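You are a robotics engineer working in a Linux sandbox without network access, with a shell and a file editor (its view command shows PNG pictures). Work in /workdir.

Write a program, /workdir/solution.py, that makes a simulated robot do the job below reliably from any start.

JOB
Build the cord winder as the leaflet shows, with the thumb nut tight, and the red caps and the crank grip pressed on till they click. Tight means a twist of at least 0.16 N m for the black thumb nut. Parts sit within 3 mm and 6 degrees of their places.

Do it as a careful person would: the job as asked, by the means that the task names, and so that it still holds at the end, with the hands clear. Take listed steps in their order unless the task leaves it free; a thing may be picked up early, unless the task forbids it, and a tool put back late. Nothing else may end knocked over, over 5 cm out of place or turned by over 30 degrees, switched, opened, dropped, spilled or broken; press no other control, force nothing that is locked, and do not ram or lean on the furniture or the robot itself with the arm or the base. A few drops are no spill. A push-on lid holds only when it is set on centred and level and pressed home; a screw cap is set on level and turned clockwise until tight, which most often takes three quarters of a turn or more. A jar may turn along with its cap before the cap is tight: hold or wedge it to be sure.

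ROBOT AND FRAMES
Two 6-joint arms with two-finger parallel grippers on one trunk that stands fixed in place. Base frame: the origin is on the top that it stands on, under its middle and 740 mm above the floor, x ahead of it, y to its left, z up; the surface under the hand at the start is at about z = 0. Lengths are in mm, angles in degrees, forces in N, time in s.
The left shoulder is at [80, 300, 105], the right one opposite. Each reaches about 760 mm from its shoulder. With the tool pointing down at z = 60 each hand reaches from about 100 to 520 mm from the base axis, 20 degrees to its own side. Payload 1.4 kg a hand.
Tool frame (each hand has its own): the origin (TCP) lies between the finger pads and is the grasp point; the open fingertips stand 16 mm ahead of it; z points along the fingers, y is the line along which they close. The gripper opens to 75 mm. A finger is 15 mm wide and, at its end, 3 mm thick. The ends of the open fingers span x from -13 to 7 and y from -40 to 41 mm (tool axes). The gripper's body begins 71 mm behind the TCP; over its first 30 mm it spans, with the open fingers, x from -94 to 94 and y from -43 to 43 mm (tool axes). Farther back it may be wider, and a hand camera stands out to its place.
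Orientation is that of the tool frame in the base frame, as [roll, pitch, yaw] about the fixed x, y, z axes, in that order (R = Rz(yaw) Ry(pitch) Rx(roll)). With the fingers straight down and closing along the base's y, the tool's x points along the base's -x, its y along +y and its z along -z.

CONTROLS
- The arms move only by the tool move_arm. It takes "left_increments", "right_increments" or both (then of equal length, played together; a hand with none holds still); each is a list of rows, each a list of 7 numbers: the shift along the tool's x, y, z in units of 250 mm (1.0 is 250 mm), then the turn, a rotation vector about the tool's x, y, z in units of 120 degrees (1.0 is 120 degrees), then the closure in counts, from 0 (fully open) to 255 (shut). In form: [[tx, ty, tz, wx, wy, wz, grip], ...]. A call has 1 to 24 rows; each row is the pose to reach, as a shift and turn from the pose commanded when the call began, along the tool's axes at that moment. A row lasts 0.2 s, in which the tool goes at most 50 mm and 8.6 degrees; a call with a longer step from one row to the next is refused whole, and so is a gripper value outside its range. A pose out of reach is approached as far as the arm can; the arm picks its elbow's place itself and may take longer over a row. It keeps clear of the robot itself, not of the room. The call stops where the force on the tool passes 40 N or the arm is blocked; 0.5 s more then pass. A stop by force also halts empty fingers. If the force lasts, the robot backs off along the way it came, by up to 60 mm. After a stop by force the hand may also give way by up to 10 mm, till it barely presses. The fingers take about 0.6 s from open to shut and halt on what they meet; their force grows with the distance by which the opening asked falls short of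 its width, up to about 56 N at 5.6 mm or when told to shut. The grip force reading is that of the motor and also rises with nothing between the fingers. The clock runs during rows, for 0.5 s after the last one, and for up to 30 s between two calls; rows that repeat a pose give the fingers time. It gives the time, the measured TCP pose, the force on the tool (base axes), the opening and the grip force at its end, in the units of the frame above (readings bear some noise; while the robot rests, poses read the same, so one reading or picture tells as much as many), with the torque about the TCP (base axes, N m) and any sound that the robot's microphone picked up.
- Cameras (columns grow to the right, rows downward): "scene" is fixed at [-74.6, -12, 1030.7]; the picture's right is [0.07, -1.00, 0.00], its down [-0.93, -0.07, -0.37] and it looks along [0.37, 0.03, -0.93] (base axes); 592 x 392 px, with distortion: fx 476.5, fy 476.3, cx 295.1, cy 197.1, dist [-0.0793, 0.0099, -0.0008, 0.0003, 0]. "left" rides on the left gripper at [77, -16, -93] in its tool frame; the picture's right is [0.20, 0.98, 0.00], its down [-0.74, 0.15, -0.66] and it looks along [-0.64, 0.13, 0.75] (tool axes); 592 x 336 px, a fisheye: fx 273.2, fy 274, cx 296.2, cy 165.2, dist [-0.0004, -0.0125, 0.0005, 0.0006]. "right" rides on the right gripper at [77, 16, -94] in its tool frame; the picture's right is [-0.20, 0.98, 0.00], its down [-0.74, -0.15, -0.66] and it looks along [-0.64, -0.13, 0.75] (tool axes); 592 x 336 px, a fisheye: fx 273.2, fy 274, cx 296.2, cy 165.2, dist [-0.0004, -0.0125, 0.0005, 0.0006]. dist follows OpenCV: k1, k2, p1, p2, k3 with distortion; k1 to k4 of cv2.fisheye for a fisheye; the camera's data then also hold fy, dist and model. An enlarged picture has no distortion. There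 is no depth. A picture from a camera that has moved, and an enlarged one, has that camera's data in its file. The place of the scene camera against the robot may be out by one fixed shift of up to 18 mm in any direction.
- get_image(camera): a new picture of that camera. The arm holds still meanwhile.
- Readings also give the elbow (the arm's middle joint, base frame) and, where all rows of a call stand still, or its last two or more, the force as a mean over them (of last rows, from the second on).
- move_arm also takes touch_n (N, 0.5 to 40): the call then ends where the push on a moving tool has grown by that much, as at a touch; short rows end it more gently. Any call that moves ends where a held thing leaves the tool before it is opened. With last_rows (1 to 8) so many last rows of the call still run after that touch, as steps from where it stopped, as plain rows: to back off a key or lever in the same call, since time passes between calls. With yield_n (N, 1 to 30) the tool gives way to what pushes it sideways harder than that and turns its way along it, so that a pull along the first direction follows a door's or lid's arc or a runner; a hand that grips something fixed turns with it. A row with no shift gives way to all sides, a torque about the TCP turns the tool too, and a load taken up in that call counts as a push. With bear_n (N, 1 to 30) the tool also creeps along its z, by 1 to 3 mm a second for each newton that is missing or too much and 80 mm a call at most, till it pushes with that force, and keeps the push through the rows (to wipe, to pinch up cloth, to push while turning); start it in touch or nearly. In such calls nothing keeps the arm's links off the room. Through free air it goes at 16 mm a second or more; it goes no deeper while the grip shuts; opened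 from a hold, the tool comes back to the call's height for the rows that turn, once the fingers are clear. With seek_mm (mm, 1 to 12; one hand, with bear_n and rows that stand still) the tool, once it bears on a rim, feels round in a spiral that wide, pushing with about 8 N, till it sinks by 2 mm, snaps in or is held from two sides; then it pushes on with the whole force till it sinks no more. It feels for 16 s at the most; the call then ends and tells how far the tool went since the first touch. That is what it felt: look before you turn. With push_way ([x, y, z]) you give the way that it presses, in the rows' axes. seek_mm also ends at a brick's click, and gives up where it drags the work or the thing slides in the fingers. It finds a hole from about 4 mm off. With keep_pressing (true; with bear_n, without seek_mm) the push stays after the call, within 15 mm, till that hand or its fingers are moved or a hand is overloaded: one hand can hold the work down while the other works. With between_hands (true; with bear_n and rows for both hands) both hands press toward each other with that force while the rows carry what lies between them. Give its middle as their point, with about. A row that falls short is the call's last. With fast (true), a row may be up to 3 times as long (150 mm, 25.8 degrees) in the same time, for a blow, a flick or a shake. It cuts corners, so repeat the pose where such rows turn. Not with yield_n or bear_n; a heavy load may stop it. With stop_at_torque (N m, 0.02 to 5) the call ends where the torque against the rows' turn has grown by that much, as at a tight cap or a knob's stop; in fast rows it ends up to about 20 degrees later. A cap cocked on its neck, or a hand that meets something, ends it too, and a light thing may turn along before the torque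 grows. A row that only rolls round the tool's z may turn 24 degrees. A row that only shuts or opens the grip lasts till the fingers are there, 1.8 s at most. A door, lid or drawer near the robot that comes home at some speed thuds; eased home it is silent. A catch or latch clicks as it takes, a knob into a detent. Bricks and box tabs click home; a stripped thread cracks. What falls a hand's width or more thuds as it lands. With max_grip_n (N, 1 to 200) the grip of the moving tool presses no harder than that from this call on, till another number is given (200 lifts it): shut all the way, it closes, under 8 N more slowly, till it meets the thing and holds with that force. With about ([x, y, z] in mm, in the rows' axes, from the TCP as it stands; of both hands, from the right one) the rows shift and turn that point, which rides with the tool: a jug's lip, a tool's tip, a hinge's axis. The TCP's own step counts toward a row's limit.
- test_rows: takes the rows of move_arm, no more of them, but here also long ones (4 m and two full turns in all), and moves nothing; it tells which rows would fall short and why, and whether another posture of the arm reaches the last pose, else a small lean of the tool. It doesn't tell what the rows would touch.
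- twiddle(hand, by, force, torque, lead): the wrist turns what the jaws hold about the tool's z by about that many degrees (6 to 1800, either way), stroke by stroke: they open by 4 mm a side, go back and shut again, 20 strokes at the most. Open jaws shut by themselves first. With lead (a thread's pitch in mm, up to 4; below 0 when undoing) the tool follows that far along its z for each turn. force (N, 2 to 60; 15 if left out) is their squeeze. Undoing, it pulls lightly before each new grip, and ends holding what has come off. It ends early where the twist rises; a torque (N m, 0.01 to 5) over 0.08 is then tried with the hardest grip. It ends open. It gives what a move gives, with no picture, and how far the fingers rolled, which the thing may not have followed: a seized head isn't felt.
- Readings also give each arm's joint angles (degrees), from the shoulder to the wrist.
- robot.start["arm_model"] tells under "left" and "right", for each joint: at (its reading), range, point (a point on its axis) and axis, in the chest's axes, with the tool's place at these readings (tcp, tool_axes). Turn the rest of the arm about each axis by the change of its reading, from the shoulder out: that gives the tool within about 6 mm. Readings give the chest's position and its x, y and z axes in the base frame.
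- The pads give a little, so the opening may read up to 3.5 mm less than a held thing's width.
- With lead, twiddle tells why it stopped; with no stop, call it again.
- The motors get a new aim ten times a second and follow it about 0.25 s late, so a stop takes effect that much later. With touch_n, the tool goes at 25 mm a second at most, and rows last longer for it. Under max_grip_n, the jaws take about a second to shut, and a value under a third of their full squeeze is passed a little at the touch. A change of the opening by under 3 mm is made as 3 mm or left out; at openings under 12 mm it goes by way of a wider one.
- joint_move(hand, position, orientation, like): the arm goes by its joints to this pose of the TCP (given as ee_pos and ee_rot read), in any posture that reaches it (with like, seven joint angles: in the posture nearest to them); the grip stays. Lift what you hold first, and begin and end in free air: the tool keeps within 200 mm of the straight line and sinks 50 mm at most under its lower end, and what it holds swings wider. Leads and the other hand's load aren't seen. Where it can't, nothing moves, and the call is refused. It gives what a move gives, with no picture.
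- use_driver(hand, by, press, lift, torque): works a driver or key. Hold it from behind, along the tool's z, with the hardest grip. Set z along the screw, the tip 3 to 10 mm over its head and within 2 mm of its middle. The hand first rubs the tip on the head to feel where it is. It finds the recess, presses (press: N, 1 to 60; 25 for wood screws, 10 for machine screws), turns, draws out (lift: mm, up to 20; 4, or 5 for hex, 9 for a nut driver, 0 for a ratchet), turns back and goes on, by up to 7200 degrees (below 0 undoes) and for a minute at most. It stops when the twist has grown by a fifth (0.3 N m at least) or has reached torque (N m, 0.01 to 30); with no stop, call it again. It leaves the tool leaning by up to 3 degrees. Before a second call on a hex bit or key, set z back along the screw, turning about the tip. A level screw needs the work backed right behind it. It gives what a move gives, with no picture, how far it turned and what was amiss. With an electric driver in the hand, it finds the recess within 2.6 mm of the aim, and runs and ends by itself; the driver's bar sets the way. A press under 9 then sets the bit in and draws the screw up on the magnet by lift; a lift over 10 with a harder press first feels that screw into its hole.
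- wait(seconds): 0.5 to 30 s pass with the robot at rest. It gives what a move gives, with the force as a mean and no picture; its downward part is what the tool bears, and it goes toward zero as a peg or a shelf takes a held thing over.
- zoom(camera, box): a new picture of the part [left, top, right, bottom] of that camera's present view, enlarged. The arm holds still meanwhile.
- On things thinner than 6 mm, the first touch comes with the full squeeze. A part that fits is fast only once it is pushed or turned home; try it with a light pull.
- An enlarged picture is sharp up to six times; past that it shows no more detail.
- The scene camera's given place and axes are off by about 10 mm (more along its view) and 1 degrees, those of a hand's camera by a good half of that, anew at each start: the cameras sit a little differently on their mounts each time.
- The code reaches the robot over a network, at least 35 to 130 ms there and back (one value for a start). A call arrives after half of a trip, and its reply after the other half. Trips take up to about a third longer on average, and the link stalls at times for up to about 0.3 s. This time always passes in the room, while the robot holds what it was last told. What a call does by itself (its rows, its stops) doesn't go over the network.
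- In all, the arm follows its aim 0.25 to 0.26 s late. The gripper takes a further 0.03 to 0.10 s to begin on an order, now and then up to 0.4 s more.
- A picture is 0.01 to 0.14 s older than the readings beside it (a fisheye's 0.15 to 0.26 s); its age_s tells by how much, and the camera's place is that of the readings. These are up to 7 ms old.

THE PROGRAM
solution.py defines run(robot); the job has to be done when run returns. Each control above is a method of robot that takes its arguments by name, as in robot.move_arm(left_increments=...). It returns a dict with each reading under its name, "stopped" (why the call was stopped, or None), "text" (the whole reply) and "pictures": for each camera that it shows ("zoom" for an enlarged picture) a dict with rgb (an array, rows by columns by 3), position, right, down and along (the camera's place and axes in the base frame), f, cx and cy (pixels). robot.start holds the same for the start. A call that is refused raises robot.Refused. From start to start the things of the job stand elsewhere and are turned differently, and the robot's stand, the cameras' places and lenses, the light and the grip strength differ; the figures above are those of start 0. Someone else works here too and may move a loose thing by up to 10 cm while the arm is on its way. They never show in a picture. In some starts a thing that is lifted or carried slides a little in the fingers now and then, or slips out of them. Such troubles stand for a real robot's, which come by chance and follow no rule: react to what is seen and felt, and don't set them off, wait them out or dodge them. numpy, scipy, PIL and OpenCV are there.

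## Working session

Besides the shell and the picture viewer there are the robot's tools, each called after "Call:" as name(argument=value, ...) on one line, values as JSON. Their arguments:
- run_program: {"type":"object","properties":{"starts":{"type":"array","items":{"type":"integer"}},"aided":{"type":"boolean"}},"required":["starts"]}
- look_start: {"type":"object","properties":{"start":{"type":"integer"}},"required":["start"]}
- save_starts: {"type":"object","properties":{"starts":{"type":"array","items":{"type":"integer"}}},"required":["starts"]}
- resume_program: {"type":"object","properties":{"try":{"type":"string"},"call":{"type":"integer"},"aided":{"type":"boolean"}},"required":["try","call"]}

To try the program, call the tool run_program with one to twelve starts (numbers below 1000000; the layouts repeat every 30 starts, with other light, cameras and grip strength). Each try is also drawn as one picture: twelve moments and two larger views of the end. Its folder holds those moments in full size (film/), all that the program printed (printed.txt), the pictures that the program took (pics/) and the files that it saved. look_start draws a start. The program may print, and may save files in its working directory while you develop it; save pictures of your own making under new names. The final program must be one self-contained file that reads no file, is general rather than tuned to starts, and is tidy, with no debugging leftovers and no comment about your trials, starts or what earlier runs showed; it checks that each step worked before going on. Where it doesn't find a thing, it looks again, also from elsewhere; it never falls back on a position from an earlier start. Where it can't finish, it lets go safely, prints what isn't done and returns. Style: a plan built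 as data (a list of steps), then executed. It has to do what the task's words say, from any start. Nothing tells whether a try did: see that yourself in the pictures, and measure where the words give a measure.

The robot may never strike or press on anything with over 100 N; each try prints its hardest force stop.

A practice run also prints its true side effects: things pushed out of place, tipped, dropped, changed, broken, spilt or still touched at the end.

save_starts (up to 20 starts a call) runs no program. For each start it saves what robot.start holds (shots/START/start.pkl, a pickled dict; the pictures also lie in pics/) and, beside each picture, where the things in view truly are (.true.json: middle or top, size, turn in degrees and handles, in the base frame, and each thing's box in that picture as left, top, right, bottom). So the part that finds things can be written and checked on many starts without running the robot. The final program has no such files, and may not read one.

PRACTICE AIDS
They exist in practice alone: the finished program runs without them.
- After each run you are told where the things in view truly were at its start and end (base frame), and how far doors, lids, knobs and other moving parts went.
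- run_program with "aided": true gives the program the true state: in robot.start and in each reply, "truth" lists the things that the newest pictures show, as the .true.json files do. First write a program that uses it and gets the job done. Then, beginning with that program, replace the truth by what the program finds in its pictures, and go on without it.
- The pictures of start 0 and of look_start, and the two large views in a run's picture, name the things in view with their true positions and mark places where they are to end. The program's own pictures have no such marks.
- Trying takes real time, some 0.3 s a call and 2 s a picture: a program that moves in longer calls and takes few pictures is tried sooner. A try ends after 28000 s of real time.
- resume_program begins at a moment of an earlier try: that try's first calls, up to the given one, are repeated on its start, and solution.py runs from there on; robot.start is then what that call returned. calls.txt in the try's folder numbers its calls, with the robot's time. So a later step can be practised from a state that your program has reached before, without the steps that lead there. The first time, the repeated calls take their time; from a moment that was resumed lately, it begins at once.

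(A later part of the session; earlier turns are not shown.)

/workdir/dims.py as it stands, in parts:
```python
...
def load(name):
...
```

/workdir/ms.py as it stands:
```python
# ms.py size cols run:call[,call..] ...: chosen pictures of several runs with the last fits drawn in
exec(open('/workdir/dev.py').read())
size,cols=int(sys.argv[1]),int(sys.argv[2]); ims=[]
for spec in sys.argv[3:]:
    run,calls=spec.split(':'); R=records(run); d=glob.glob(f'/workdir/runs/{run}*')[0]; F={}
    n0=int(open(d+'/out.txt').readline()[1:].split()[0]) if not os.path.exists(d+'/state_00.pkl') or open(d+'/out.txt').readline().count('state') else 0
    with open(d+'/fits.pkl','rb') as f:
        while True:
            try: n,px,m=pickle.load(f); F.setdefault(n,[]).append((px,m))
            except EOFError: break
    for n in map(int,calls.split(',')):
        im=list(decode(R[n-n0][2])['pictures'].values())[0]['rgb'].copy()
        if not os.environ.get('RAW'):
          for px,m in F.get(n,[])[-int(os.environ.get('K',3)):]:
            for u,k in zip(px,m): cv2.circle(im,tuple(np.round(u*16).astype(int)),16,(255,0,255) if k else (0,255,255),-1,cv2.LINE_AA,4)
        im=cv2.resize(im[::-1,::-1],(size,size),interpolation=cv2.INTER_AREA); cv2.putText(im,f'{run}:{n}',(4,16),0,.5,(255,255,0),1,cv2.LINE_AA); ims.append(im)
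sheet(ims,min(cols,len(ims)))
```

Call:
run_program(starts=[10,11,12,13,14,15,16,17,18,19])

```text
start 10: the program ran to its end; ended at 1145 s after 683 calls; force stops 0; side effects: none; picture: runs/027_start10/film.png
truly, at the start (base frame, mm): orange disc middle [289.0, 231.0, 16.0], turned -86.0 degrees; yellow disc middle [285.0, -308.0, 14.0], turned -115.0 degrees; white ring middle [491.0, 70.0, 5.0], turned -101.0 degrees; white ring middle [432.0, 59.0, 5.0], turned -90.0 degrees; blue peg middle [547.0, 222.0, 31.0], turned -81.0 degrees; blue peg middle [445.0, 221.0, 31.0], turned -116.0 degrees; blue peg middle [402.0, 185.0, 31.0], turned -123.0 degrees; blue peg middle [485.0, 230.0, 31.0], turned -94.0 degrees; blue peg middle [424.0, 128.0, 31.0], turned -116.0 degrees; blue peg middle [382.0, 110.0, 31.0], turned -80.0 degrees; grey roller middle [507.0, -174.0, 15.0], turned -67.0 degrees; grey roller middle [437.0, -284.0, 15.0], turned -110.0 degrees; black thumb nut middle [493.0, -76.0, 9.0], turned -78.0 degrees; green crank grip middle [423.0, -209.0, 20.0], turned -99.0 degrees; red cap middle [491.0, -233.0, 8.0], turned -89.0 degrees; red cap middle [571.0, -333.0, 8.0], turned -63.0 degrees
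truly, at the end (base frame, mm): orange disc middle [333.0, -5.0, 46.0], turned -96.0 degrees; yellow disc middle [333.0, -5.0, 102.0], turned -96.0 degrees; white ring middle [333.0, -5.0, 121.0], turned -123.0 degrees; white ring middle [333.0, -5.0, 25.0], turned -115.0 degrees; blue peg middle [292.0, 25.0, 69.0], turned -175.0 degrees; blue peg middle [381.0, 16.0, 69.0], turned -178.0 degrees; blue peg middle [329.0, -57.0, 69.0], turned -179.0 degrees; blue peg middle [339.0, 46.0, 69.0], turned -110.0 degrees; blue peg middle [286.0, -27.0, 69.0], turned -148.0 degrees; blue peg middle [376.0, -36.0, 69.0], turned -56.0 degrees; grey roller middle [312.0, -145.0, 61.0], turned -72.0 degrees; grey roller middle [354.0, -145.0, 61.0], turned -85.0 degrees; black thumb nut middle [333.0, -5.0, 136.0], turned -79.0 degrees; green crank grip middle [274.0, 1.0, 116.0], turned -58.0 degrees; red cap middle [354.0, -145.0, 85.0], turned -73.0 degrees; red cap middle [312.0, -145.0, 85.0], turned -16.0 degrees
thumb nut on the shaft: the black thumb nut doesn't go onto its post
The cord winder is built.

start 11: the program ran to its end; ended at 876 s after 566 calls; force stops 0; side effects: none; picture: runs/027_start11/film.png
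truly, at the start (base frame, mm): orange disc middle [262.0, 203.0, 16.0], turned -103.0 degrees; yellow disc middle [272.0, -289.0, 14.0], turned -89.0 degrees; white ring middle [384.0, 133.0, 5.0], turned -91.0 degrees; white ring middle [462.0, 6.0, 5.0], turned -106.0 degrees; blue peg middle [459.0, 241.0, 31.0], turned -114.0 degrees; blue peg middle [417.0, 248.0, 31.0], turned -121.0 degrees; blue peg middle [510.0, 85.0, 31.0], turned -105.0 degrees; blue peg middle [434.0, 186.0, 31.0], turned -70.0 degrees; blue peg middle [516.0, 169.0, 31.0], turned -92.0 degrees; blue peg middle [463.0, 133.0, 31.0], turned -123.0 degrees; grey roller middle [460.0, -230.0, 15.0], turned -94.0 degrees; grey roller middle [395.0, -279.0, 15.0], turned -102.0 degrees; black thumb nut middle [437.0, -112.0, 9.0], turned -87.0 degrees; green crank grip middle [487.0, -167.0, 20.0], turned -82.0 degrees; red cap middle [532.0, -244.0, 8.0], turned -94.0 degrees; red cap middle [584.0, -259.0, 8.0], turned -122.0 degrees
truly, at the end (base frame, mm): orange disc middle [333.0, -5.0, 46.0], turned -151.0 degrees; yellow disc middle [333.0, -5.0, 102.0], turned -31.0 degrees; white ring middle [333.0, -5.0, 121.0], turned -112.0 degrees; white ring middle [333.0, -5.0, 25.0], turned -111.0 degrees; blue peg middle [379.0, 21.0, 69.0], turned -178.0 degrees; blue peg middle [378.0, -31.0, 69.0], turned -120.0 degrees; blue peg middle [289.0, 23.0, 69.0], turned -110.0 degrees; blue peg middle [332.0, -56.0, 69.0], turned -116.0 degrees; blue peg middle [335.0, 48.0, 69.0], turned -99.0 degrees; blue peg middle [288.0, -29.0, 69.0], turned -156.0 degrees; grey roller middle [312.0, -145.0, 61.0], turned -93.0 degrees; grey roller middle [354.0, -145.0, 61.0], turned -78.0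 degrees; black thumb nut middle [333.0, -5.0, 136.0], turned -87.0 degrees; green crank grip middle [302.0, -56.0, 116.0], turned -55.0 degrees; red cap middle [354.0, -145.0, 85.0], turned -74.0 degrees; red cap middle [312.0, -145.0, 85.0], turned -85.0 degrees
The cord winder is built.

start 12: the program ran to its end; ended at 930 s after 565 calls; force stops 0; side effects: none; picture: runs/027_start12/film.png
truly, at the start (base frame, mm): orange disc middle [253.0, 195.0, 16.0], turned -101.0 degrees; yellow disc middle [250.0, -352.0, 14.0], turned -122.0 degrees; white ring middle [463.0, 66.0, 5.0], turned -103.0 degrees; white ring middle [450.0, 1.0, 5.0], turned -106.0 degrees; blue peg middle [398.0, 306.0, 31.0], turned -82.0 degrees; blue peg middle [446.0, 204.0, 31.0], turned -82.0 degrees; blue peg middle [403.0, 130.0, 31.0], turned -59.0 degrees; blue peg middle [491.0, 300.0, 31.0], turned -81.0 degrees; blue peg middle [461.0, 113.0, 31.0], turned -118.0 degrees; blue peg middle [447.0, 164.0, 31.0], turned -82.0 degrees; grey roller middle [395.0, -222.0, 15.0], turned -90.0 degrees; grey roller middle [413.0, -339.0, 15.0], turned -95.0 degrees; black thumb nut middle [489.0, -119.0, 9.0], turned -98.0 degrees; green crank grip middle [498.0, -170.0, 20.0], turned -84.0 degrees; red cap middle [468.0, -304.0, 8.0], turned -126.0 degrees; red cap middle [454.0, -203.0, 8.0], turned -77.0 degrees
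truly, at the end (base frame, mm): orange disc middle [333.0, -5.0, 46.0], turned -90.0 degrees; yellow disc middle [333.0, -5.0, 102.0], turned -30.0 degrees; white ring middle [333.0, -5.0, 121.0], turned -122.0 degrees; white ring middle [333.0, -5.0, 25.0], turned -113.0 degrees; blue peg middle [378.0, -30.0, 69.0], turned -90.0 degrees; blue peg middle [378.0, 22.0, 69.0], turned -139.0 degrees; blue peg middle [333.0, -56.0, 69.0], turned -94.0 degrees; blue peg middle [334.0, 48.0, 69.0], turned -97.0 degrees; blue peg middle [288.0, 22.0, 69.0], turned 174.0 degrees; blue peg middle [288.0, -30.0, 69.0], turned -109.0 degrees; grey roller middle [354.0, -145.0, 61.0], turned -88.0 degrees; grey roller middle [312.0, -145.0, 61.0], turned -77.0 degrees; black thumb nut middle [333.0, -5.0, 136.0], turned -105.0 degrees; green crank grip middle [303.0, -57.0, 116.0], turned -55.0 degrees; red cap middle [312.0, -145.0, 85.0], turned -93.0 degrees; red cap middle [354.0, -145.0, 85.0], turned -63.0 degrees
grey roller 1: the grey roller isn't where it was
The cord winder is built.

start 13: the program ran to its end; ended at 890 s after 570 calls; force stops 0; side effects: none; picture: runs/027_start13/film.png
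truly, at the start (base frame, mm): orange disc middle [308.0, 242.0, 16.0], turned -82.0 degrees; yellow disc middle [273.0, -357.0, 14.0], turned -54.0 degrees; white ring middle [512.0, 24.0, 5.0], turned -112.0 degrees; white ring middle [450.0, 58.0, 5.0], turned -89.0 degrees; blue peg middle [425.0, 291.0, 31.0], turned -113.0 degrees; blue peg middle [375.0, 123.0, 31.0], turned -60.0 degrees; blue peg middle [503.0, 81.0, 31.0], turned -126.0 degrees; blue peg middle [483.0, 256.0, 31.0], turned -79.0 degrees; blue peg middle [423.0, 124.0, 31.0], turned -119.0 degrees; blue peg middle [425.0, 171.0, 31.0], turned -91.0 degrees; grey roller middle [467.0, -258.0, 15.0], turned -75.0 degrees; grey roller middle [433.0, -350.0, 15.0], turned -87.0 degrees; black thumb nut middle [462.0, -116.0, 9.0], turned -77.0 degrees; green crank grip middle [513.0, -108.0, 20.0], turned -73.0 degrees; red cap middle [479.0, -175.0, 8.0], turned -100.0 degrees; red cap middle [421.0, -237.0, 8.0], turned -95.0 degrees
truly, at the end (base frame, mm): orange disc middle [333.0, -5.0, 46.0], turned -87.0 degrees; yellow disc middle [333.0, -5.0, 102.0], turned 34.0 degrees; white ring middle [333.0, -5.0, 121.0], turned -120.0 degrees; white ring middle [333.0, -5.0, 25.0], turned -95.0 degrees; blue peg middle [335.0, -56.0, 69.0], turned -171.0 degrees; blue peg middle [379.0, -28.0, 69.0], turned -32.0 degrees; blue peg middle [286.0, 19.0, 69.0], turned 169.0 degrees; blue peg middle [330.0, 47.0, 69.0], turned -87.0 degrees; blue peg middle [289.0, -33.0, 69.0], turned -138.0 degrees; blue peg middle [376.0, 24.0, 69.0], turned -132.0 degrees; grey roller middle [312.0, -145.0, 61.0], turned -68.0 degrees; grey roller middle [354.0, -145.0, 61.0], turned -49.0 degrees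; black thumb nut middle [333.0, -5.0, 136.0], turned -69.0 degrees; green crank grip middle [366.0, -55.0, 116.0], turned -67.0 degrees; red cap middle [312.0, -145.0, 85.0], turned -82.0 degrees; red cap middle [354.0, -145.0, 85.0], turned -77.0 degrees
The cord winder is built.

start 14: the program ran to its end; ended at 877 s after 562 calls; force stops 0; side effects: none; picture: runs/027_start14/film.png
truly, at the start (base frame, mm): orange disc middle [270.0, 211.0, 16.0], turned -65.0 degrees; yellow disc middle [254.0, -352.0, 14.0], turned -88.0 degrees; white ring middle [450.0, 35.0, 5.0], turned -72.0 degrees; white ring middle [445.0, -38.0, 5.0], turned -95.0 degrees; blue peg middle [457.0, 227.0, 31.0], turned -90.0 degrees; blue peg middle [403.0, 110.0, 31.0], turned -94.0 degrees; blue peg middle [500.0, 15.0, 31.0], turned -86.0 degrees; blue peg middle [501.0, 271.0, 31.0], turned -110.0 degrees; blue peg middle [460.0, 173.0, 31.0], turned -105.0 degrees; blue peg middle [449.0, 108.0, 31.0], turned -83.0 degrees; grey roller middle [522.0, -170.0, 15.0], turned -51.0 degrees; grey roller middle [423.0, -355.0, 15.0], turned -96.0 degrees; black thumb nut middle [473.0, -89.0, 9.0], turned -90.0 degrees; green crank grip middle [444.0, -196.0, 20.0], turned -109.0 degrees; red cap middle [545.0, -233.0, 8.0], turned -103.0 degrees; red cap middle [389.0, -224.0, 8.0], turned -123.0 degrees
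truly, at the end (base frame, mm): orange disc middle [333.0, -4.0, 46.0], turned -87.0 degrees; yellow disc middle [333.0, -5.0, 102.0], turned -27.0 degrees; white ring middle [333.0, -5.0, 121.0], turned -78.0 degrees; white ring middle [333.0, -5.0, 25.0], turned -82.0 degrees; blue peg middle [336.0, -56.0, 69.0], turned -141.0 degrees; blue peg middle [379.0, -28.0, 69.0], turned -69.0 degrees; blue peg middle [287.0, 20.0, 69.0], turned -85.0 degrees; blue peg middle [331.0, 47.0, 69.0], turned -120.0 degrees; blue peg middle [377.0, 24.0, 69.0], turned -149.0 degrees; blue peg middle [289.0, -32.0, 69.0], turned -102.0 degrees; grey roller middle [312.0, -145.0, 61.0], turned -54.0 degrees; grey roller middle [354.0, -145.0, 61.0], turned -58.0 degrees; black thumb nut middle [333.0, -5.0, 136.0], turned -90.0 degrees; green crank grip middle [306.0, -58.0, 116.0], turned -78.0 degrees; red cap middle [312.0, -145.0, 85.0], turned -78.0 degrees; red cap middle [354.0, -145.0, 85.0], turned -106.0 degrees
The cord winder is built.

start 15: the program ran to its end; ended at 1004 s after 632 calls; force stops 0; side effects: none; picture: runs/027_start15/film.png
truly, at the start (base frame, mm): orange disc middle [225.0, 213.0, 16.0], turned -128.0 degrees; yellow disc middle [292.0, -306.0, 14.0], turned -80.0 degrees; white ring middle [428.0, 81.0, 5.0], turned -127.0 degrees; white ring middle [452.0, -8.0, 5.0], turned -76.0 degrees; blue peg middle [432.0, 296.0, 31.0], turned -91.0 degrees; blue peg middle [435.0, 224.0, 31.0], turned -110.0 degrees; blue peg middle [512.0, 68.0, 31.0], turned -88.0 degrees; blue peg middle [393.0, 137.0, 31.0], turned -103.0 degrees; blue peg middle [490.0, 251.0, 31.0], turned -90.0 degrees; blue peg middle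 [502.0, -14.0, 31.0], turned -66.0 degrees; grey roller middle [429.0, -216.0, 15.0], turned -99.0 degrees; grey roller middle [436.0, -377.0, 15.0], turned -87.0 degrees; black thumb nut middle [486.0, -92.0, 9.0], turned -60.0 degrees; green crank grip middle [429.0, -167.0, 20.0], turned -94.0 degrees; red cap middle [483.0, -146.0, 8.0], turned -69.0 degrees; red cap middle [500.0, -351.0, 8.0], turned -117.0 degrees
truly, at the end (base frame, mm): orange disc middle [333.0, -5.0, 46.0], turned -151.0 degrees; yellow disc middle [333.0, -5.0, 102.0], turned -32.0 degrees; white ring middle [334.0, -5.0, 25.0], turned -151.0 degrees; white ring middle [333.0, -5.0, 121.0], turned -108.0 degrees; blue peg middle [332.0, -56.0, 69.0], turned -163.0 degrees; blue peg middle [379.0, 20.0, 69.0], turned -169.0 degrees; blue peg middle [335.0, 47.0, 69.0], turned -82.0 degrees; blue peg middle [378.0, -32.0, 69.0], turned -83.0 degrees; blue peg middle [288.0, -29.0, 69.0], turned -137.0 degrees; blue peg middle [289.0, 22.0, 69.0], turned -70.0 degrees; grey roller middle [312.0, -145.0, 61.0], turned -83.0 degrees; grey roller middle [354.0, -145.0, 61.0], turned -57.0 degrees; black thumb nut middle [333.0, -5.0, 136.0], turned -68.0 degrees; green crank grip middle [302.0, -56.0, 116.0], turned -69.0 degrees; red cap middle [312.0, -145.0, 85.0], turned -69.0 degrees; red cap middle [354.0, -145.0, 85.0], turned -81.0 degrees
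grey roller 1: the grey roller isn't where it was
The cord winder is built.

start 16: the program ran to its end; ended at 827 s after 556 calls; force stops 0; side effects: none; picture: runs/027_start16/film.png
truly, at the start (base frame, mm): orange disc middle [293.0, 233.0, 16.0], turned -122.0 degrees; yellow disc middle [230.0, -324.0, 14.0], turned -112.0 degrees; white ring middle [508.0, -25.0, 5.0], turned -99.0 degrees; white ring middle [461.0, 32.0, 5.0], turned -92.0 degrees; blue peg middle [428.0, 259.0, 31.0], turned -78.0 degrees; blue peg middle [462.0, 179.0, 31.0], turned -65.0 degrees; blue peg middle [454.0, 137.0, 31.0], turned -94.0 degrees; blue peg middle [572.0, 182.0, 31.0], turned -106.0 degrees; blue peg middle [514.0, 235.0, 31.0], turned -66.0 degrees; blue peg middle [532.0, 156.0, 31.0], turned -112.0 degrees; grey roller middle [448.0, -236.0, 15.0], turned -71.0 degrees; grey roller middle [385.0, -358.0, 15.0], turned -111.0 degrees; black thumb nut middle [465.0, -89.0, 9.0], turned -71.0 degrees; green crank grip middle [384.0, -253.0, 20.0], turned -123.0 degrees; red cap middle [397.0, -306.0, 8.0], turned -86.0 degrees; red cap middle [436.0, -355.0, 8.0], turned -110.0 degrees
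truly, at the end (base frame, mm): orange disc middle [333.0, -5.0, 46.0], turned -152.0 degrees; yellow disc middle [333.0, -4.0, 102.0], turned 27.0 degrees; white ring middle [333.0, -5.0, 121.0], turned -93.0 degrees; white ring middle [333.0, -5.0, 25.0], turned -105.0 degrees; blue peg middle [376.0, -33.0, 69.0], turned -79.0 degrees; blue peg middle [330.0, -56.0, 69.0], turned -42.0 degrees; blue peg middle [379.0, 20.0, 69.0], turned -143.0 degrees; blue peg middle [286.0, -28.0, 69.0], turned -114.0 degrees; grey roller middle [312.0, -145.0, 61.0], turned -67.0 degrees; grey roller middle [354.0, -145.0, 61.0], turned -72.0 degrees; black thumb nut middle [333.0, -5.0, 136.0], turned -68.0 degrees; green crank grip middle [361.0, -58.0, 116.0], turned -92.0 degrees; red cap middle [354.0, -145.0, 85.0], turned -56.0 degrees; red cap middle [312.0, -145.0, 85.0], turned -67.0 degrees
yellow disc: the yellow disc has been moved
The cord winder is built.

start 17: the program ran to its end; ended at 1090 s after 704 calls; force stops 0; side effects: none; picture: runs/027_start17/film.png
truly, at the start (base frame, mm): orange disc middle [191.0, 142.0, 16.0], turned -100.0 degrees; yellow disc middle [301.0, -315.0, 14.0], turned -116.0 degrees; white ring middle [440.0, 59.0, 5.0], turned -109.0 degrees; white ring middle [494.0, -38.0, 5.0], turned -81.0 degrees; blue peg middle [416.0, 282.0, 31.0], turned -110.0 degrees; blue peg middle [379.0, 205.0, 31.0], turned -66.0 degrees; blue peg middle [350.0, 122.0, 31.0], turned -64.0 degrees; blue peg middle [450.0, 161.0, 31.0], turned -72.0 degrees; blue peg middle [447.0, 219.0, 31.0], turned -78.0 degrees; blue peg middle [499.0, 99.0, 31.0], turned -112.0 degrees; grey roller middle [437.0, -263.0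, 15.0], turned -107.0 degrees; grey roller middle [468.0, -320.0, 15.0], turned -93.0 degrees; black thumb nut middle [493.0, -99.0, 9.0], turned -84.0 degrees; green crank grip middle [493.0, -146.0, 20.0], turned -80.0 degrees; red cap middle [599.0, -173.0, 8.0], turned -122.0 degrees; red cap middle [519.0, -267.0, 8.0], turned -111.0 degrees
truly, at the end (base frame, mm): orange disc middle [334.0, -5.0, 46.0], turned -152.0 degrees; yellow disc middle [333.0, -5.0, 102.0], turned -91.0 degrees; white ring middle [333.0, -5.0, 25.0], turned -126.0 degrees; white ring middle [333.0, -5.0, 121.0], turned -78.0 degrees; blue peg middle [379.0, 20.0, 69.0], turned 180.0 degrees; blue peg middle [378.0, -32.0, 69.0], turned -56.0 degrees; blue peg middle [332.0, -57.0, 69.0], turned -95.0 degrees; blue peg middle [335.0, 47.0, 69.0], turned -77.0 degrees; blue peg middle [288.0, -29.0, 69.0], turned -123.0 degrees; blue peg middle [290.0, 23.0, 69.0], turned -122.0 degrees; grey roller middle [354.0, -145.0, 61.0], turned -86.0 degrees; grey roller middle [312.0, -145.0, 61.0], turned -70.0 degrees; black thumb nut middle [333.0, -5.0, 136.0], turned -88.0 degrees; green crank grip middle [273.0, -4.0, 116.0], turned -55.0 degrees; red cap middle [312.0, -145.0, 85.0], turned -156.0 degrees; red cap middle [354.0, -145.0, 85.0], turned -88.0 degrees
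orange disc: the orange disc isn't where it was
thumb nut on the shaft: the black thumb nut doesn't go onto its post
The cord winder is built.

start 18: the program ran to its end; ended at 856 s after 565 calls; force stops 0; side effects: none; picture: runs/027_start18/film.png
truly, at the start (base frame, mm): orange disc middle [196.0, 143.0, 16.0], turned -60.0 degrees; yellow disc middle [202.0, -321.0, 14.0], turned -90.0 degrees; white ring middle [507.0, 18.0, 5.0], turned -106.0 degrees; white ring middle [447.0, 20.0, 5.0], turned -124.0 degrees; blue peg middle [374.0, 136.0, 31.0], turned -112.0 degrees; blue peg middle [382.0, 208.0, 31.0], turned -98.0 degrees; blue peg middle [514.0, 85.0, 31.0], turned -68.0 degrees; blue peg middle [475.0, 317.0, 31.0], turned -82.0 degrees; blue peg middle [468.0, 252.0, 31.0], turned -81.0 degrees; blue peg middle [486.0, 191.0, 31.0], turned -69.0 degrees; grey roller middle [427.0, -266.0, 15.0], turned -104.0 degrees; grey roller middle [404.0, -342.0, 15.0], turned -70.0 degrees; black thumb nut middle [500.0, -74.0, 9.0], turned -68.0 degrees; green crank grip middle [488.0, -190.0, 20.0], turned -124.0 degrees; red cap middle [443.0, -211.0, 8.0], turned -110.0 degrees; red cap middle [524.0, -274.0, 8.0], turned -104.0 degrees
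truly, at the end (base frame, mm): orange disc middle [333.0, -5.0, 46.0], turned -88.0 degrees; yellow disc middle [333.0, -5.0, 102.0], turned 32.0 degrees; white ring middle [333.0, -5.0, 121.0], turned -112.0 degrees; white ring middle [333.0, -5.0, 25.0], turned -138.0 degrees; blue peg middle [334.0, -57.0, 69.0], turned -145.0 degrees; blue peg middle [378.0, -29.0, 69.0], turned -87.0 degrees; blue peg middle [287.0, 19.0, 69.0], turned -136.0 degrees; blue peg middle [288.0, -33.0, 69.0], turned -132.0 degrees; blue peg middle [376.0, 23.0, 69.0], turned -136.0 degrees; blue peg middle [330.0, 47.0, 69.0], turned -69.0 degrees; grey roller middle [312.0, -145.0, 61.0], turned -97.0 degrees; grey roller middle [354.0, -145.0, 61.0], turned -54.0 degrees; black thumb nut middle [333.0, -5.0, 136.0], turned -63.0 degrees; green crank grip middle [365.0, -55.0, 116.0], turned -98.0 degrees; red cap middle [354.0, -145.0, 85.0], turned -95.0 degrees; red cap middle [312.0, -145.0, 85.0], turned -74.0 degrees
grey roller 1: the grey roller isn't where it was
The cord winder is built.

start 19: the program ran to its end; ended at 1095 s after 703 calls; force stops 0; side effects: none; picture: runs/027_start19/film.png
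truly, at the start (base frame, mm): orange disc middle [327.0, 195.0, 16.0], turned -97.0 degrees; yellow disc middle [270.0, -335.0, 14.0], turned -111.0 degrees; white ring middle [442.0, 52.0, 5.0], turned -81.0 degrees; white ring middle [435.0, -26.0, 5.0], turned -77.0 degrees; blue peg middle [462.0, 233.0, 31.0], turned -82.0 degrees; blue peg middle [451.0, 195.0, 31.0], turned -85.0 degrees; blue peg middle [453.0, 150.0, 31.0], turned -82.0 degrees; blue peg middle [478.0, 276.0, 31.0], turned -88.0 degrees; blue peg middle [514.0, 200.0, 31.0], turned -114.0 degrees; blue peg middle [503.0, 0.0, 31.0], turned -87.0 degrees; grey roller middle [505.0, -148.0, 15.0], turned -83.0 degrees; grey roller middle [565.0, -294.0, 15.0], turned -101.0 degrees; black thumb nut middle [449.0, -82.0, 9.0], turned -109.0 degrees; green crank grip middle [408.0, -235.0, 20.0], turned -94.0 degrees; red cap middle [430.0, -326.0, 8.0], turned -100.0 degrees; red cap middle [509.0, -218.0, 8.0], turned -78.0 degrees
truly, at the end (base frame, mm): orange disc middle [333.0, -4.0, 46.0], turned -146.0 degrees; yellow disc middle [333.0, -5.0, 102.0], turned -26.0 degrees; white ring middle [333.0, -5.0, 25.0], turned -96.0 degrees; white ring middle [333.0, -5.0, 121.0], turned -65.0 degrees; blue peg middle [337.0, -56.0, 69.0], turned -133.0 degrees; blue peg middle [380.0, -27.0, 69.0], turned -73.0 degrees; blue peg middle [290.0, -33.0, 69.0], turned -106.0 degrees; blue peg middle [376.0, 25.0, 69.0], turned -145.0 degrees; blue peg middle [329.0, 47.0, 69.0], turned -114.0 degrees; blue peg middle [287.0, 18.0, 69.0], turned -83.0 degrees; grey roller middle [354.0, -145.0, 61.0], turned -74.0 degrees; grey roller middle [312.0, -145.0, 61.0], turned -79.0 degrees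; black thumb nut middle [333.0, -5.0, 136.0], turned -130.0 degrees; green crank grip middle [307.0, -59.0, 116.0], turned -60.0 degrees; red cap middle [354.0, -145.0, 85.0], turned -68.0 degrees; red cap middle [312.0, -145.0, 85.0], turned -56.0 degrees
thumb nut on the shaft: the black thumb nut doesn't go onto its post
The cord winder is built.
```

View /workdir/runs/027_start16/film.png

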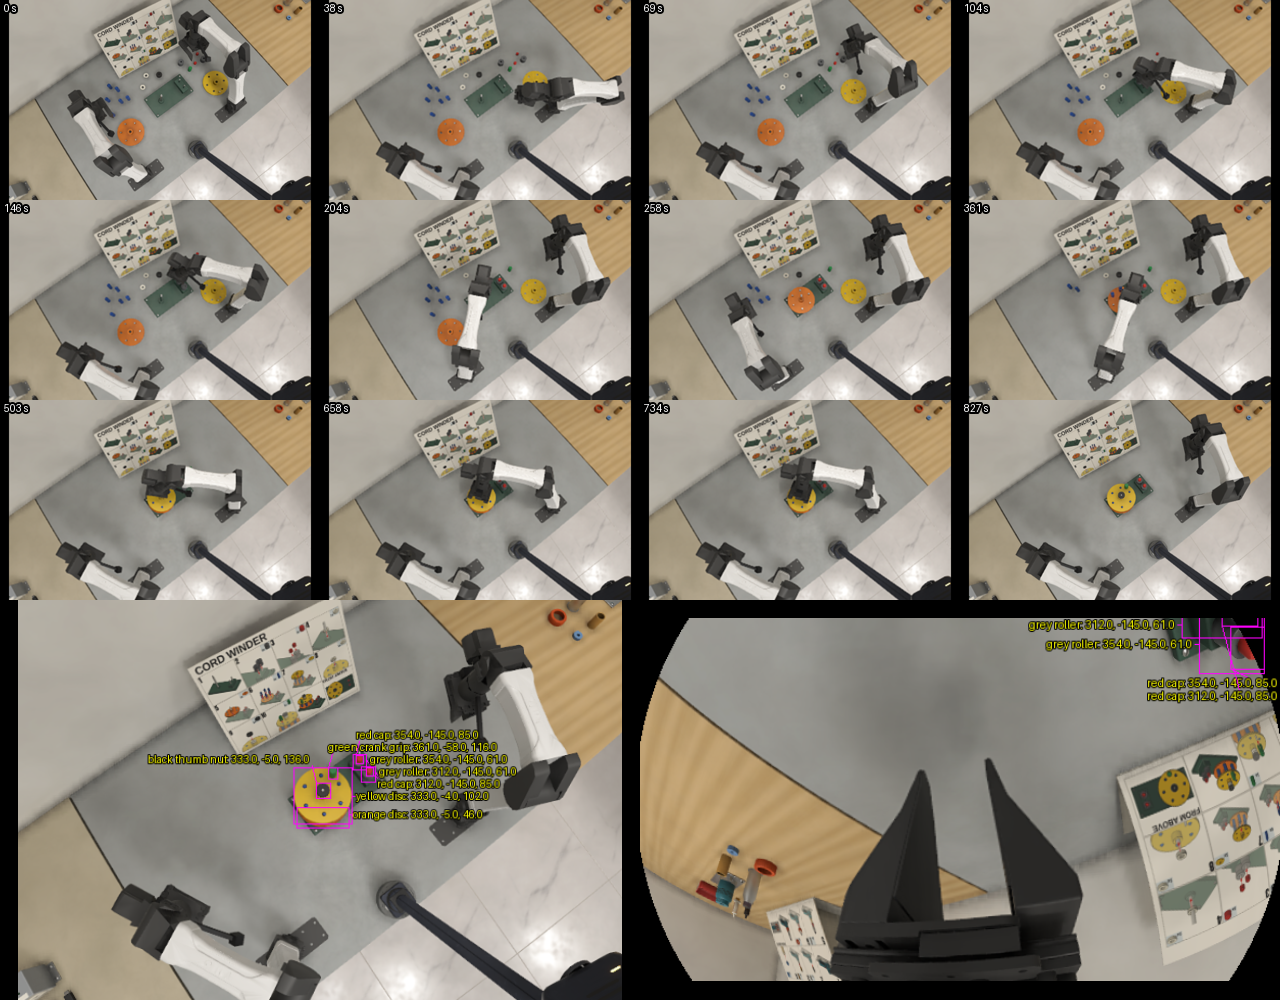

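```bash
cd /workdir && cp -r src old/src_v4; for r in runs/027_*; do echo "$r: blocked $(grep -c BLOCKED $r/out.txt) $(grep BLOCKED $r/out.txt | awk '{print $4,$5,$6}' | sort | uniq -c | tr -s ' ' | tr '\n' ';') slid $(grep -c 'slid?' $r/out.txt) unmoved $(grep -c unmoved $r/out.txt) $(grep 'real time' $r/out.txt)"; done; grep -n "STEP thumb" runs/027_start10/out.txt; awk '/STEP thumb/{c++} c==1' runs/027_start10/out.txt | grep -v "reel q" | cut -c1-150 | head -70
```

```text
runs/027_start10: blocked 28  1 blue peg 1; 1 blue peg 2; 1 orange disc 126.7; 22 thumb nut on; 1 upper white ring; 1 yellow disc 100.4; 1 yellow disc 126.7; slid 3 unmoved 0 [683 1144] real time 1178.9436089992523
runs/027_start11: blocked 12  1 blue peg 1; 1 lower white ring; 1 orange disc 126.7; 7 thumb nut on; 1 upper white ring; 1 yellow disc 126.7; slid 0 unmoved 1 [566 876] real time 924.0721843242645
runs/027_start12: blocked 6  1 blue peg 1; 1 blue peg 2; 1 orange disc 126.7; 1 orange disc 140.8; 1 upper white ring; 1 yellow disc 126.7; slid 2 unmoved 1 [565 930] real time 961.8789763450623
runs/027_start13: blocked 13  2 blue peg 1; 1 blue peg 2; 1 lower white ring; 6 thumb nut on; 1 upper white ring; 1 yellow disc 126.7; 1 yellow disc 140.8; slid 0 unmoved 0 [570 890] real time 939.2253677845001
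runs/027_start14: blocked 6  1 lower white ring; 1 orange disc 126.7; 1 orange disc 140.8; 2 upper white ring; 1 yellow disc 100.4; slid 2 unmoved 3 [562 877] real time 914.2829575538635
runs/027_start15: blocked 16  11 blue peg 2; 1 blue peg 6; 1 orange disc 126.7; 1 thumb nut on; 1 yellow disc 100.4; 1 yellow disc 126.7; slid 4 unmoved 0 [632 1004] real time 1045.9846744537354
runs/027_start16: blocked 9  1 blue peg 1; 1 blue peg 2; 1 blue peg 3; 1 blue peg 4; 1 lower white ring; 3 thumb nut on; 1 upper white ring; slid 0 unmoved 1 [556 827] real time 869.6575586795807
runs/027_start17: blocked 32  1 blue peg 1; 1 blue peg 2; 1 blue peg 3; 10 green crank grip; 16 thumb nut on; 1 upper white ring; 1 yellow disc 100.4; 1 yellow disc 126.7; slid 3 unmoved 0 [704 1090] real time 1225.2899506092072
runs/027_start18: blocked 8  1 blue peg 1; 1 blue peg 2; 1 lower white ring; 3 thumb nut on; 1 upper white ring; 1 yellow disc 100.4; slid 0 unmoved 0 [565 856] real time 887.5258009433746
runs/027_start19: blocked 35  1 blue peg 1; 1 orange disc 126.7; 31 thumb nut on; 1 upper white ring; 1 yellow disc 126.7; slid 5 unmoved 1 [703 1095] real time 1153.2051599025726
369:[406 568] STEP thumb nut on the shaft right [159.35 -16.17] tilt 20 bearings 48 48 rating -0.2
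485:[488 710] STEP thumb nut on the shaft right [  50.5  -310.06] tilt 27 bearings 9 68 rating 0.0
[406 568] STEP thumb nut on the shaft right [159.35 -16.17] tilt 20 bearings 48 48 rating -0.2
[410 579] sight black thumb nut [ 0.71 -0.31  1.86] merit 0.58 q 0.84 
[412 581] sight black thumb nut [-2.61 -0.44  3.93] merit 0.47 q 0.42 
[416 586] closed 33.6 [1.34 0.1  1.02]
[418 588] held q 0.44 change [-1.24 -0.77 -0.02] [ 0.06  0.36 -0.34] at [ 4.14  0.19 22.62] lean 0.9 w 33.6
[420 593] held q 0.74 change [ 0.04 -0.04  0.12] [ 0.01 -0.    0.04] at [ 4.18  0.15 22.74] lean 0.6 w 33.6
[420 593] fixture q 0.86 n 229 [-0.98  0.16  1.04] [0.03 0.02 0.1 ]
[422 595] held q 0.59 change [-0.04  0.03 -0.1 ] [-0.05  0.   -0.12] at [ 4.14  0.18 22.64] lean 0.3 w 33.6
[422 595] fixture q 0.89 n 364 [-0.27  0.53  0.04] [ 0.14 -0.06 -0.01]
[422 595] miss [ 0.25 -1.13] gap 4.6
[424 598] held q 0.57 change [0.01 0.02 0.04] [-0.03 -0.   -0.07] at [ 4.15  0.2  22.68] lean 0.5 w 33.6
[424 598] fixture q 0.89 n 362 [-0.08 -0.09 -0.03] [ 0.05  0.01 -0.02]
[424 598] miss [ 0.36 -0.97] gap 4.4
[426 602] held q 0.58 change [-0.02  0.01 -0.05] [-0.07 -0.   -0.18] at [ 4.13  0.21 22.63] lean 0.7 w 33.6
[426 602] fixture q 0.87 n 367 [ 0.44 -0.72 -0.02] [ 0.05 -0.03  0.01]
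[426 602] miss [0.6  1.33] gap 4.4
[428 605] held q 0.55 change [ 0.01 -0.02  0.  ] [0.02 0.   0.07] at [ 4.14  0.19 22.63] lean 0.7 w 33.6
[428 605] fixture q 0.88 n 360 [ 0.14 -0.27 -0.1 ] [-0.28 -0.23  0.  ]
[428 605] miss [-0.03  0.54] gap 4.3
[429 608] PLUNGE thumb nut on the shaft 140.8 [-0.43  0.21  3.85] F [-2.4, -3.3, 3.1] BLOCKED
[430 610] PLUNGE thumb nut on the shaft 140.8 [-0.43  0.4   3.64] F [-0.7, -1.0, 5.7] BLOCKED
[432 612] held q 0.56 change [ 0.01 -0.01 -0.  ] [0.01 0.   0.03] at [ 4.15  0.18 22.63] lean 0.2 w 33.6
[432 612] fixture q 0.88 n 363 [-0.18  0.63  0.03] [ 0.14  0.08 -0.01]
[432 612] miss [ 0.47 -0.41] gap 4.4
[433 616] PLUNGE thumb nut on the shaft 140.8 [ 0.47 -0.06  3.62] F [-2.2, -2.4, 3.6] BLOCKED
[434 618] PLUNGE thumb nut on the shaft 140.8 [ 0.8  -0.3   3.43] F [-1.4, -2.2, 4.6] BLOCKED
[436 619] held q 0.53 change [ 0.02 -0.01  0.04] [-0.01  0.   -0.  ] at [ 4.16  0.17 22.66] lean 0.2 w 33.6
[436 619] fixture q 0.89 n 360 [ 0.13 -0.04  0.04] [ 0.03  0.05 -0.  ]
[436 619] miss [-0.49 -0.43] gap 4.6
[437 623] PLUNGE thumb nut on the shaft 140.8 [0.88 0.2  3.65] F [-2.4, -1.6, 3.8] BLOCKED
[438 625] PLUNGE thumb nut on the shaft 140.8 [0.57 0.53 3.39] F [-3.4, -4.0, 4.8] BLOCKED
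[440 626] held q 0.53 change [-0.02  0.03 -0.05] [-0.09  0.   -0.24] at [ 4.15  0.2  22.62] lean 0.1 w 33.6
[440 626] fixture q 0.87 n 365 [ 0.12 -0.25  0.04] [0.07 0.03 0.01]
[440 626] miss [ 1.77 -0.29] gap 4.7
[442 630] held q 0.51 change [ 0.01 -0.    0.02] [0.01 0.   0.04] at [ 4.16  0.2  22.64] lean 0.4 w 33.6
[442 630] fixture q 0.88 n 361 [-0.09 -0.06 -0.01] [-0.07  0.05 -0.  ]
[442 630] miss [ 0.7  -0.28] gap 4.3
[443 633] PLUNGE thumb nut on the shaft 140.8 [-0.06 -0.35  3.62] F [-2.3, -2.6, 2.9] BLOCKED
[444 635] PLUNGE thumb nut on the shaft 140.8 [ 0.02 -0.38  3.51] F [-0.5, -0.9, 4.6] BLOCKED
[446 637] held q 0.51 change [ 0.01 -0.    0.04] [-0.03 -0.   -0.08] at [ 4.17  0.19 22.68] lean 0.4 w 33.6
[446 637] fixture q 0.90 n 357 [ 0.48 -0.3  -0.01] [ 0.03 -0.01  0.01]
[446 637] miss [-0.01 -1.32] gap 4.3
[448 640] held q 0.52 change [ 0.02 -0.01  0.02] [0.   0.   0.01] at [ 4.19  0.18 22.7 ] lean 0.3 w 33.6
[448 640] fixture q 0.89 n 370 [-0.1   0.37  0.04] [0.05 0.05 0.01]
[448 640] miss [ 0.8  -0.27] gap 4.5
[450 643] held q 0.53 change [-0.01  0.   -0.04] [-0.07  0.   -0.19] at [ 4.18  0.18 22.66] lean 0.3 w 33.6
[450 643] fixture q 0.87 n 366 [-0.3   0.05 -0.02] [-0.08 -0.05  0.01]
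[450 643] miss [ 0.65 -0.28] gap 4.4
[451 646] PLUNGE thumb nut on the shaft 140.8 [-0.16  0.4   3.51] F [-0.2, -0.5, 3.1] BLOCKED
[452 648] PLUNGE thumb nut on the shaft 140.8 [0.02 0.37 3.41] F [-0.9, -1.0, 6.0] BLOCKED
[454 650] held q 0.52 change [-0.02  0.03 -0.05] [0.02 0.   0.07] at [ 4.16  0.21 22.62] lean 0.1 w 33.6
[454 650] fixture q 0.88 n 360 [ 0.09 -0.2   0.01] [ 0.   -0.05  0.01]
[454 650] miss [0.38 1.35] gap 4.4
[456 653] held q 0.55 change [ 0.    0.01 -0.02] [-0.02  0.01 -0.03] at [ 4.16  0.22 22.6 ] lean 0.5 w 33.6
[456 653] fixture q 0.87 n 362 [0.27 0.14 0.03] [ 0.02 -0.   -0.01]
[456 653] miss [-0.11 -0.69] gap 5.2
[457 657] PLUNGE thumb nut on the shaft 140.8 [ 0.65 -1.63  3.38] F [-2.7, -2.1, 1.6] BLOCKED
[458 659] PLUNGE thumb nut on the shaft 140.8 [ 0.95 -1.74  3.25] F [-3.0, -2.2, 3.3] BLOCKED
[460 660] held q 0.50 change [0.   0.01 0.01] [-0.  0. -0.] at [ 4.17  0.23 22.61] lean 0.4 w 33.6
[460 660] fixture q 0.88 n 363 [-0.62  0.26 -0.02] [ 0.09  0.01 -0.01]
[460 660] miss [-1.88 -1.33] gap 4.4
[462 663] held q 0.49 change [ 0.01 -0.01  0.01] [0.03 0.   0.1 ] at [ 4.17  0.22 22.62] lean 0.3 w 33.6
[462 663] fixture q 0.87 n 379 [ 0.16 -0.2  -0.01] [-0.03  0.05  0.  ]
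[462 663] miss [0.85 0.58] gap 4.9
[464 666] held q 0.48 change [ 0.03 -0.02  0.06] [0.01 0.   0.03] at [ 4.2   0.2  22.68] lean 0.3 w 33.6
[464 666] fixture q 0.88 n 365 [ 0.17 -0.1  -0.02] [-0.03 -0.03  0.  ]
[464 666] miss [-1.55  0.7 ] gap 4.5
[466 669] held q 0.48 change [-0.02  0.   -0.06] [-0.04  0.   -0.11] at [ 4.18  0.2  22.62] lean 0.2 w 33.6
[466 669] fixture q 0.88 n 375 [ 0.28 -0.44 -0.05] [-0.03 -0.05  0.  ]
[466 669] miss [ 0.34 -0.36] gap 4.7
```

```bash
cd /workdir && grep -h "sight black" runs/027_*/out.txt | awk '{printf "%s; ", $0} END{print ""}' | sed 's/sight black thumb nut//g; s/merit/m/g' | cut -c1-2500; K=1 python3 ms.py 500 3 027_start10:412,418,424
```

```text
[84 106]  [ 1.49 -0.35  2.  ] m 0.51 q 0.74 ; [410 579]  [ 0.71 -0.31  1.86] m 0.58 q 0.84 ; [412 581]  [-2.61 -0.44  3.93] m 0.47 q 0.42 ; [491 713]  [ 3.91 -1.61  1.78] m 0.62 q 0.89 ; [493 715]  [-2.7   1.39  3.5 ] m 0.49 q 0.40 ; [82 94]  [ 1.33 -0.77  0.69] m 0.53 q 0.72 ; [156 187]  [ 2.08 -3.77  0.51] m 0.49 q 0.69 ; [405 521]  [0.63 0.74 0.65] m 0.49 q 0.89 ; [407 523]  [-1.94 -0.53  2.1 ] m 0.56 q 0.57 ; [116 145]  [ 1.99 -0.02  1.73] m 0.60 q 0.78 ; [415 567]  [0.46 1.3  2.05] m 0.59 q 0.82 ; [417 569]  [-2.17 -1.25  4.19] m 0.51 q 0.42 ; [107 131]  [2.48 1.78 1.01] m 0.52 q 0.72 ; [131 160]  [0.39 0.27 1.65] m 0.62 q 0.73 ; [419 555]  [-0.22  2.72  1.92] m 0.55 q 0.76 ; [421 557]  [-2.22 -1.18  3.93] m 0.45 q 0.55 ; [86 101]  [1.83 2.14 2.38] m 0.55 q 0.68 ; [159 189]  [-0.74  2.74  1.42] m 0.50 q 0.82 ; [183 225]  [ 0.78 -2.06  0.77] m 0.54 q 0.78 ; [342 436]  [ 2.35 -1.95  0.9 ] m 0.49 q 0.71 ; [432 563]  [0.1  2.66 1.73] m 0.47 q 0.83 ; [434 565]  [-2.02 -1.42  3.11] m 0.46 q 0.47 unmoved; [134 171]  [ 0.62 -0.12  2.99] m 0.58 q 0.83 ; [180 240]  [-0.45  1.81  1.88] m 0.63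 q 0.67 ; [408 556]  [-0.04  1.38  2.41] m 0.70 q 0.67 ; [488 673]  [-0.06  1.45  2.84] m 0.56 q 0.78 ; [490 675]  [-2.2  -1.09  4.59] m 0.44 q 0.57 ; [156 189]  [ 0.68 -3.19  1.62] m 0.53 q 0.69 ; [396 492]  [0.9  1.97 2.32] m 0.52 q 0.67 ; [421 525]  [1.03 1.89 1.67] m 0.47 q 0.83 ; [423 527]  [0.22 3.59 0.33] m 0.36 q 0.56 unmoved; [404 521]  [1.84 1.84 1.89] m 0.57 q 0.73 ; [431 557]  [1.21 2.72 2.27] m 0.61 q 0.82 ; [433 559]  [-2.11 -1.24  4.09] m 0.58 q 0.62 ; [520 696]  [ 2.72 -1.51  2.05] m 0.67 q 0.81 ; [522 698]  [-2.82  1.1   3.84] m 0.52 q 0.49 ; [402 501]  [ 0.09 -2.85  2.58] m 0.55 q 0.83 ; [427 539]  [0.   2.12 1.28] m 0.48 q 0.76 ; [429 541]  [-2.78 -1.16  3.09] m 0.47 q 0.54 ; [61 73]  [0.3  1.9  1.34] m 0.58 q 0.71 ; [180 229]  [-0.87  1.08  1.26] m 0.54 q 0.71 ; [352 460]  [ 0.3  -0.9   1.74] m 0.56 q 0.82 ; [429 563]  [-1.04  0.11  2.09] m 0.44 q 0.81 ; [431 564]  [-1.26 -0.42  3.01] m 0.39 q 0.56 unmoved; [504 680]  [ 3.58 -0.83  1.33] m 0.66 q 0.82 ; [506 682]  [-3.04  1.09  3.05] m 0.47 q 0.34 ; 
```

View /workdir/tmp/a.png

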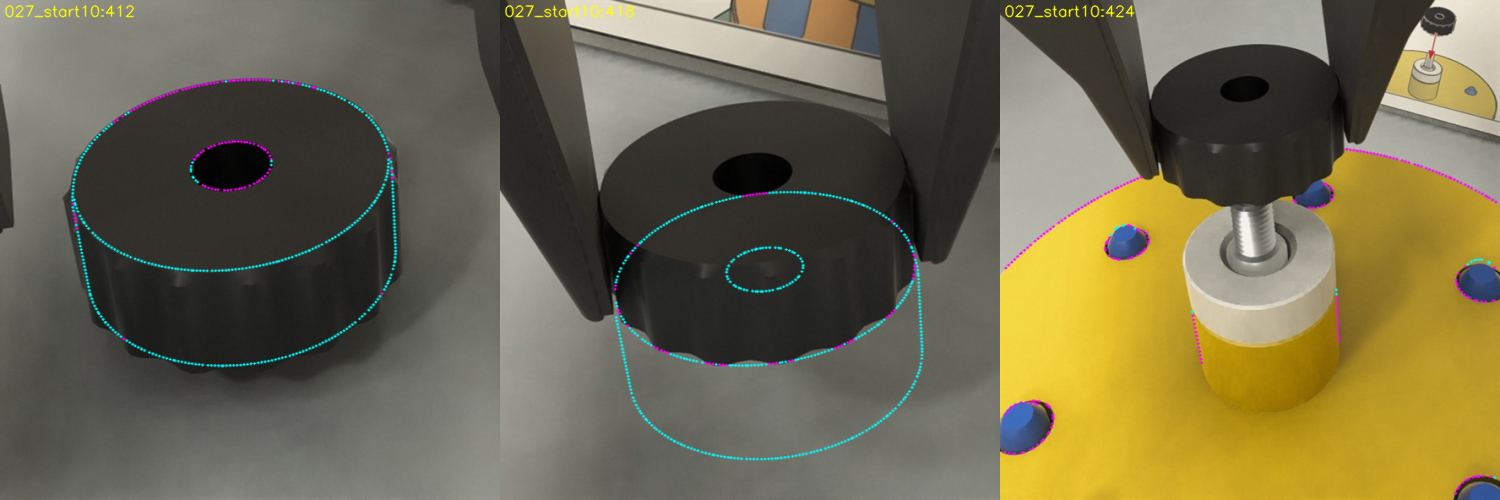

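```bash
cd /workdir && cat > t17.py <<'E'
import re,glob,sys,numpy as np,collections
np.set_printoptions(precision=1,suppress=True,linewidth=200)
for pat in sys.argv[1:]:
    D=collections.defaultdict(list); B=collections.defaultdict(list)
    for f in glob.glob(f'/workdir/runs/{pat}*/out.txt'):
        S=[]
        for l in open(f):
            m=re.match(r'\[(\d+) \d+\] sight (.*?) \[(.*?)\] merit (\S+) q (\S+)',l)
            if m: S.append((int(m[1]),m[2],np.array(m[3].split(),float),float(m[5])))
            if ' closed ' in l and S:
                c=S[-1]; w=[s for s in S if s[1]==c[1] and s[0]==c[0]-2]
                if w: D[c[1]].append([w[0][2][2],c[2][2],c[2][0],w[0][3],c[3]])
            m=re.match(r'\[(\d+) \d+\] PLUNGE (.*?) ([\d.]+) \[(.*?)\].*BLOCKED',l)
            if m: B[(re.sub(r' \d$','',m[2]),m[3])].append(float(m[4].split()[2]))
    print(pat,'z wide, z close, x close, q wide, q close')
    for k,v in D.items(): print('  %-18s'%k,len(v),np.mean(v,0),np.std(v,0))
    for k,v in B.items(): print('  blocked',k,len(v),np.sort(v)[::len(v)//14+1])
E
python3 t17.py 026 027; python3 - <<'E'
import json,glob
f=sorted(glob.glob('/workdir/shots/0/pics/*scene*.true.json'))[0]
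for t in json.load(open(f)):
    print(t) if isinstance(t,dict) and t.get('name') in('black thumb nut','white ring') else None
E
```

```text
026 z wide, z close, x close, q wide, q close
  grey roller        16 [ 1.1  2.4 -1.1  0.7  0.7] [1.1 0.8 0.8 0.1 0. ]
  red cap            16 [ 0.1  2.3 -2.   0.9  0.8] [0.7 1.  0.8 0.  0. ]
  white ring         19 [ 1.3  1.2 -0.2  0.8  0.7] [1.3 1.4 0.3 0.  0. ]
  orange disc        8 [0.5 0.6 0.1 0.6 0.6] [0.6 0.4 1.3 0.1 0.1]
  blue peg           50 [ 0.8  1.1 -0.5  0.8  0.8] [0.8 1.1 0.8 0.1 0.1]
  yellow disc        11 [ 1.   0.9 -0.2  0.8  0.8] [0.6 0.7 0.3 0.1 0.1]
  black thumb nut    9 [ 1.   1.2 -1.   0.8  0.6] [0.9 1.2 1.2 0.  0. ]
  green crank grip   8 [ 1.4  1.2 -0.2  0.8  0.6] [1.2 1.3 1.2 0.1 0.2]
  blocked ('orange disc', '140.8') 1 [-5.3]
  blocked ('orange disc', '126.7') 8 [-5.3 -5.  -4.8 -3.9 -3.8 -2.  -1.8 -1.2]
  blocked ('blue peg', '23.5') 21 [-5.2 -5.2 -4.8 -4.7 -4.3 -3.9 -3.4 -2.9 -2.5 -2.4 -1.2]
  blocked ('yellow disc', '126.7') 4 [-5.2 -4.4 -2.4 -1.3]
  blocked ('upper white ring', '140.8') 5 [-5.3 -5.3 -3.7  3.7  3.8]
  blocked ('upper white ring', '126.7') 18 [-5.5 -2.6  1.9  2.1  2.2  2.2  2.5  2.6  2.7]
  blocked ('lower white ring', '126.7') 38 [-4.5 -0.5  0.5  1.4  1.4  1.5  1.7  1.8 13.2 13.5 13.7 13.9 14.2]
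  blocked ('red cap', '86.2') 1 [-0.4]
  blocked ('yellow disc', '140.8') 2 [-5.2 -4.3]
  blocked ('thumb nut on the shaft', '140.8') 3 [-4.5 -4.2 -3.3]
  blocked ('lower white ring', '140.8') 1 [-5.]
027 z wide, z close, x close, q wide, q close
  grey roller        20 [ 1.4  2.7 -1.2  0.8  0.7] [0.9 1.  0.4 0.  0.1]
  red cap            20 [ 0.1  3.  -2.6  0.9  0.8] [0.8 1.4 1.1 0.  0.1]
  white ring         23 [ 0.9  1.3 -0.7  0.6  0.9] [1.2 1.4 0.5 0.1 0. ]
  blue peg           61 [ 1.5  2.2 -1.1  0.9  0.8] [1.  1.2 1.3 0.  0.1]
  orange disc        10 [ 1.3  1.3 -0.2  0.8  0.8] [0.5 0.5 0.3 0.  0. ]
  yellow disc        10 [1.  0.9 0.1 0.9 0.8] [0.7 0.7 0.3 0.  0. ]
  black thumb nut    13 [ 1.8  3.3 -2.1  0.8  0.5] [0.5 1.1 0.8 0.  0.1]
  green crank grip   10 [ 1.6  2.5 -1.6  0.9  0.7] [0.7 2.  1.8 0.  0.1]
  blocked ('orange disc', '126.7') 6 [-5.5 -5.  -5.  -4.4 -4.1 -2.3]
  blocked ('blue peg', '23.5') 30 [-5.5 -4.5 -4.5 -4.2 -4.1 -4.  -3.7 -3.4 -2.9 -2.4]
  blocked ('yellow disc', '126.7') 7 [-4.9 -4.5 -4.1 -3.9 -3.8 -3.5 -3.1]
  blocked ('yellow disc', '100.4') 5 [-5.3 -5.2 -4.6 -4.1 -4.1]
  blocked ('upper white ring', '126.7') 7 [-5.1 -4.  -2.7 -2.6 -1.3 -0.4 -0.2]
  blocked ('thumb nut on the shaft', '140.8') 89 [-4.5 -4.  -1.9  3.   3.2  3.4  3.4  3.5  3.7  3.8  3.9  4.   4.2]
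  blocked ('lower white ring', '126.7') 4 [-4.7 -4.2 -3.2 -2.8]
  blocked ('orange disc', '140.8') 2 [-4.6 -4.4]
  blocked ('upper white ring', '140.8') 3 [-5.4 -5.3 -4.7]
  blocked ('yellow disc', '140.8') 1 [-4.7]
  blocked ('lower white ring', '140.8') 1 [-4.8]
  blocked ('green crank grip', '26.5') 10 [-3.5 -3.4 -3.2 -3.2 -3.2 -3.  -2.8 -2.8 -2.8 -2.4]
```

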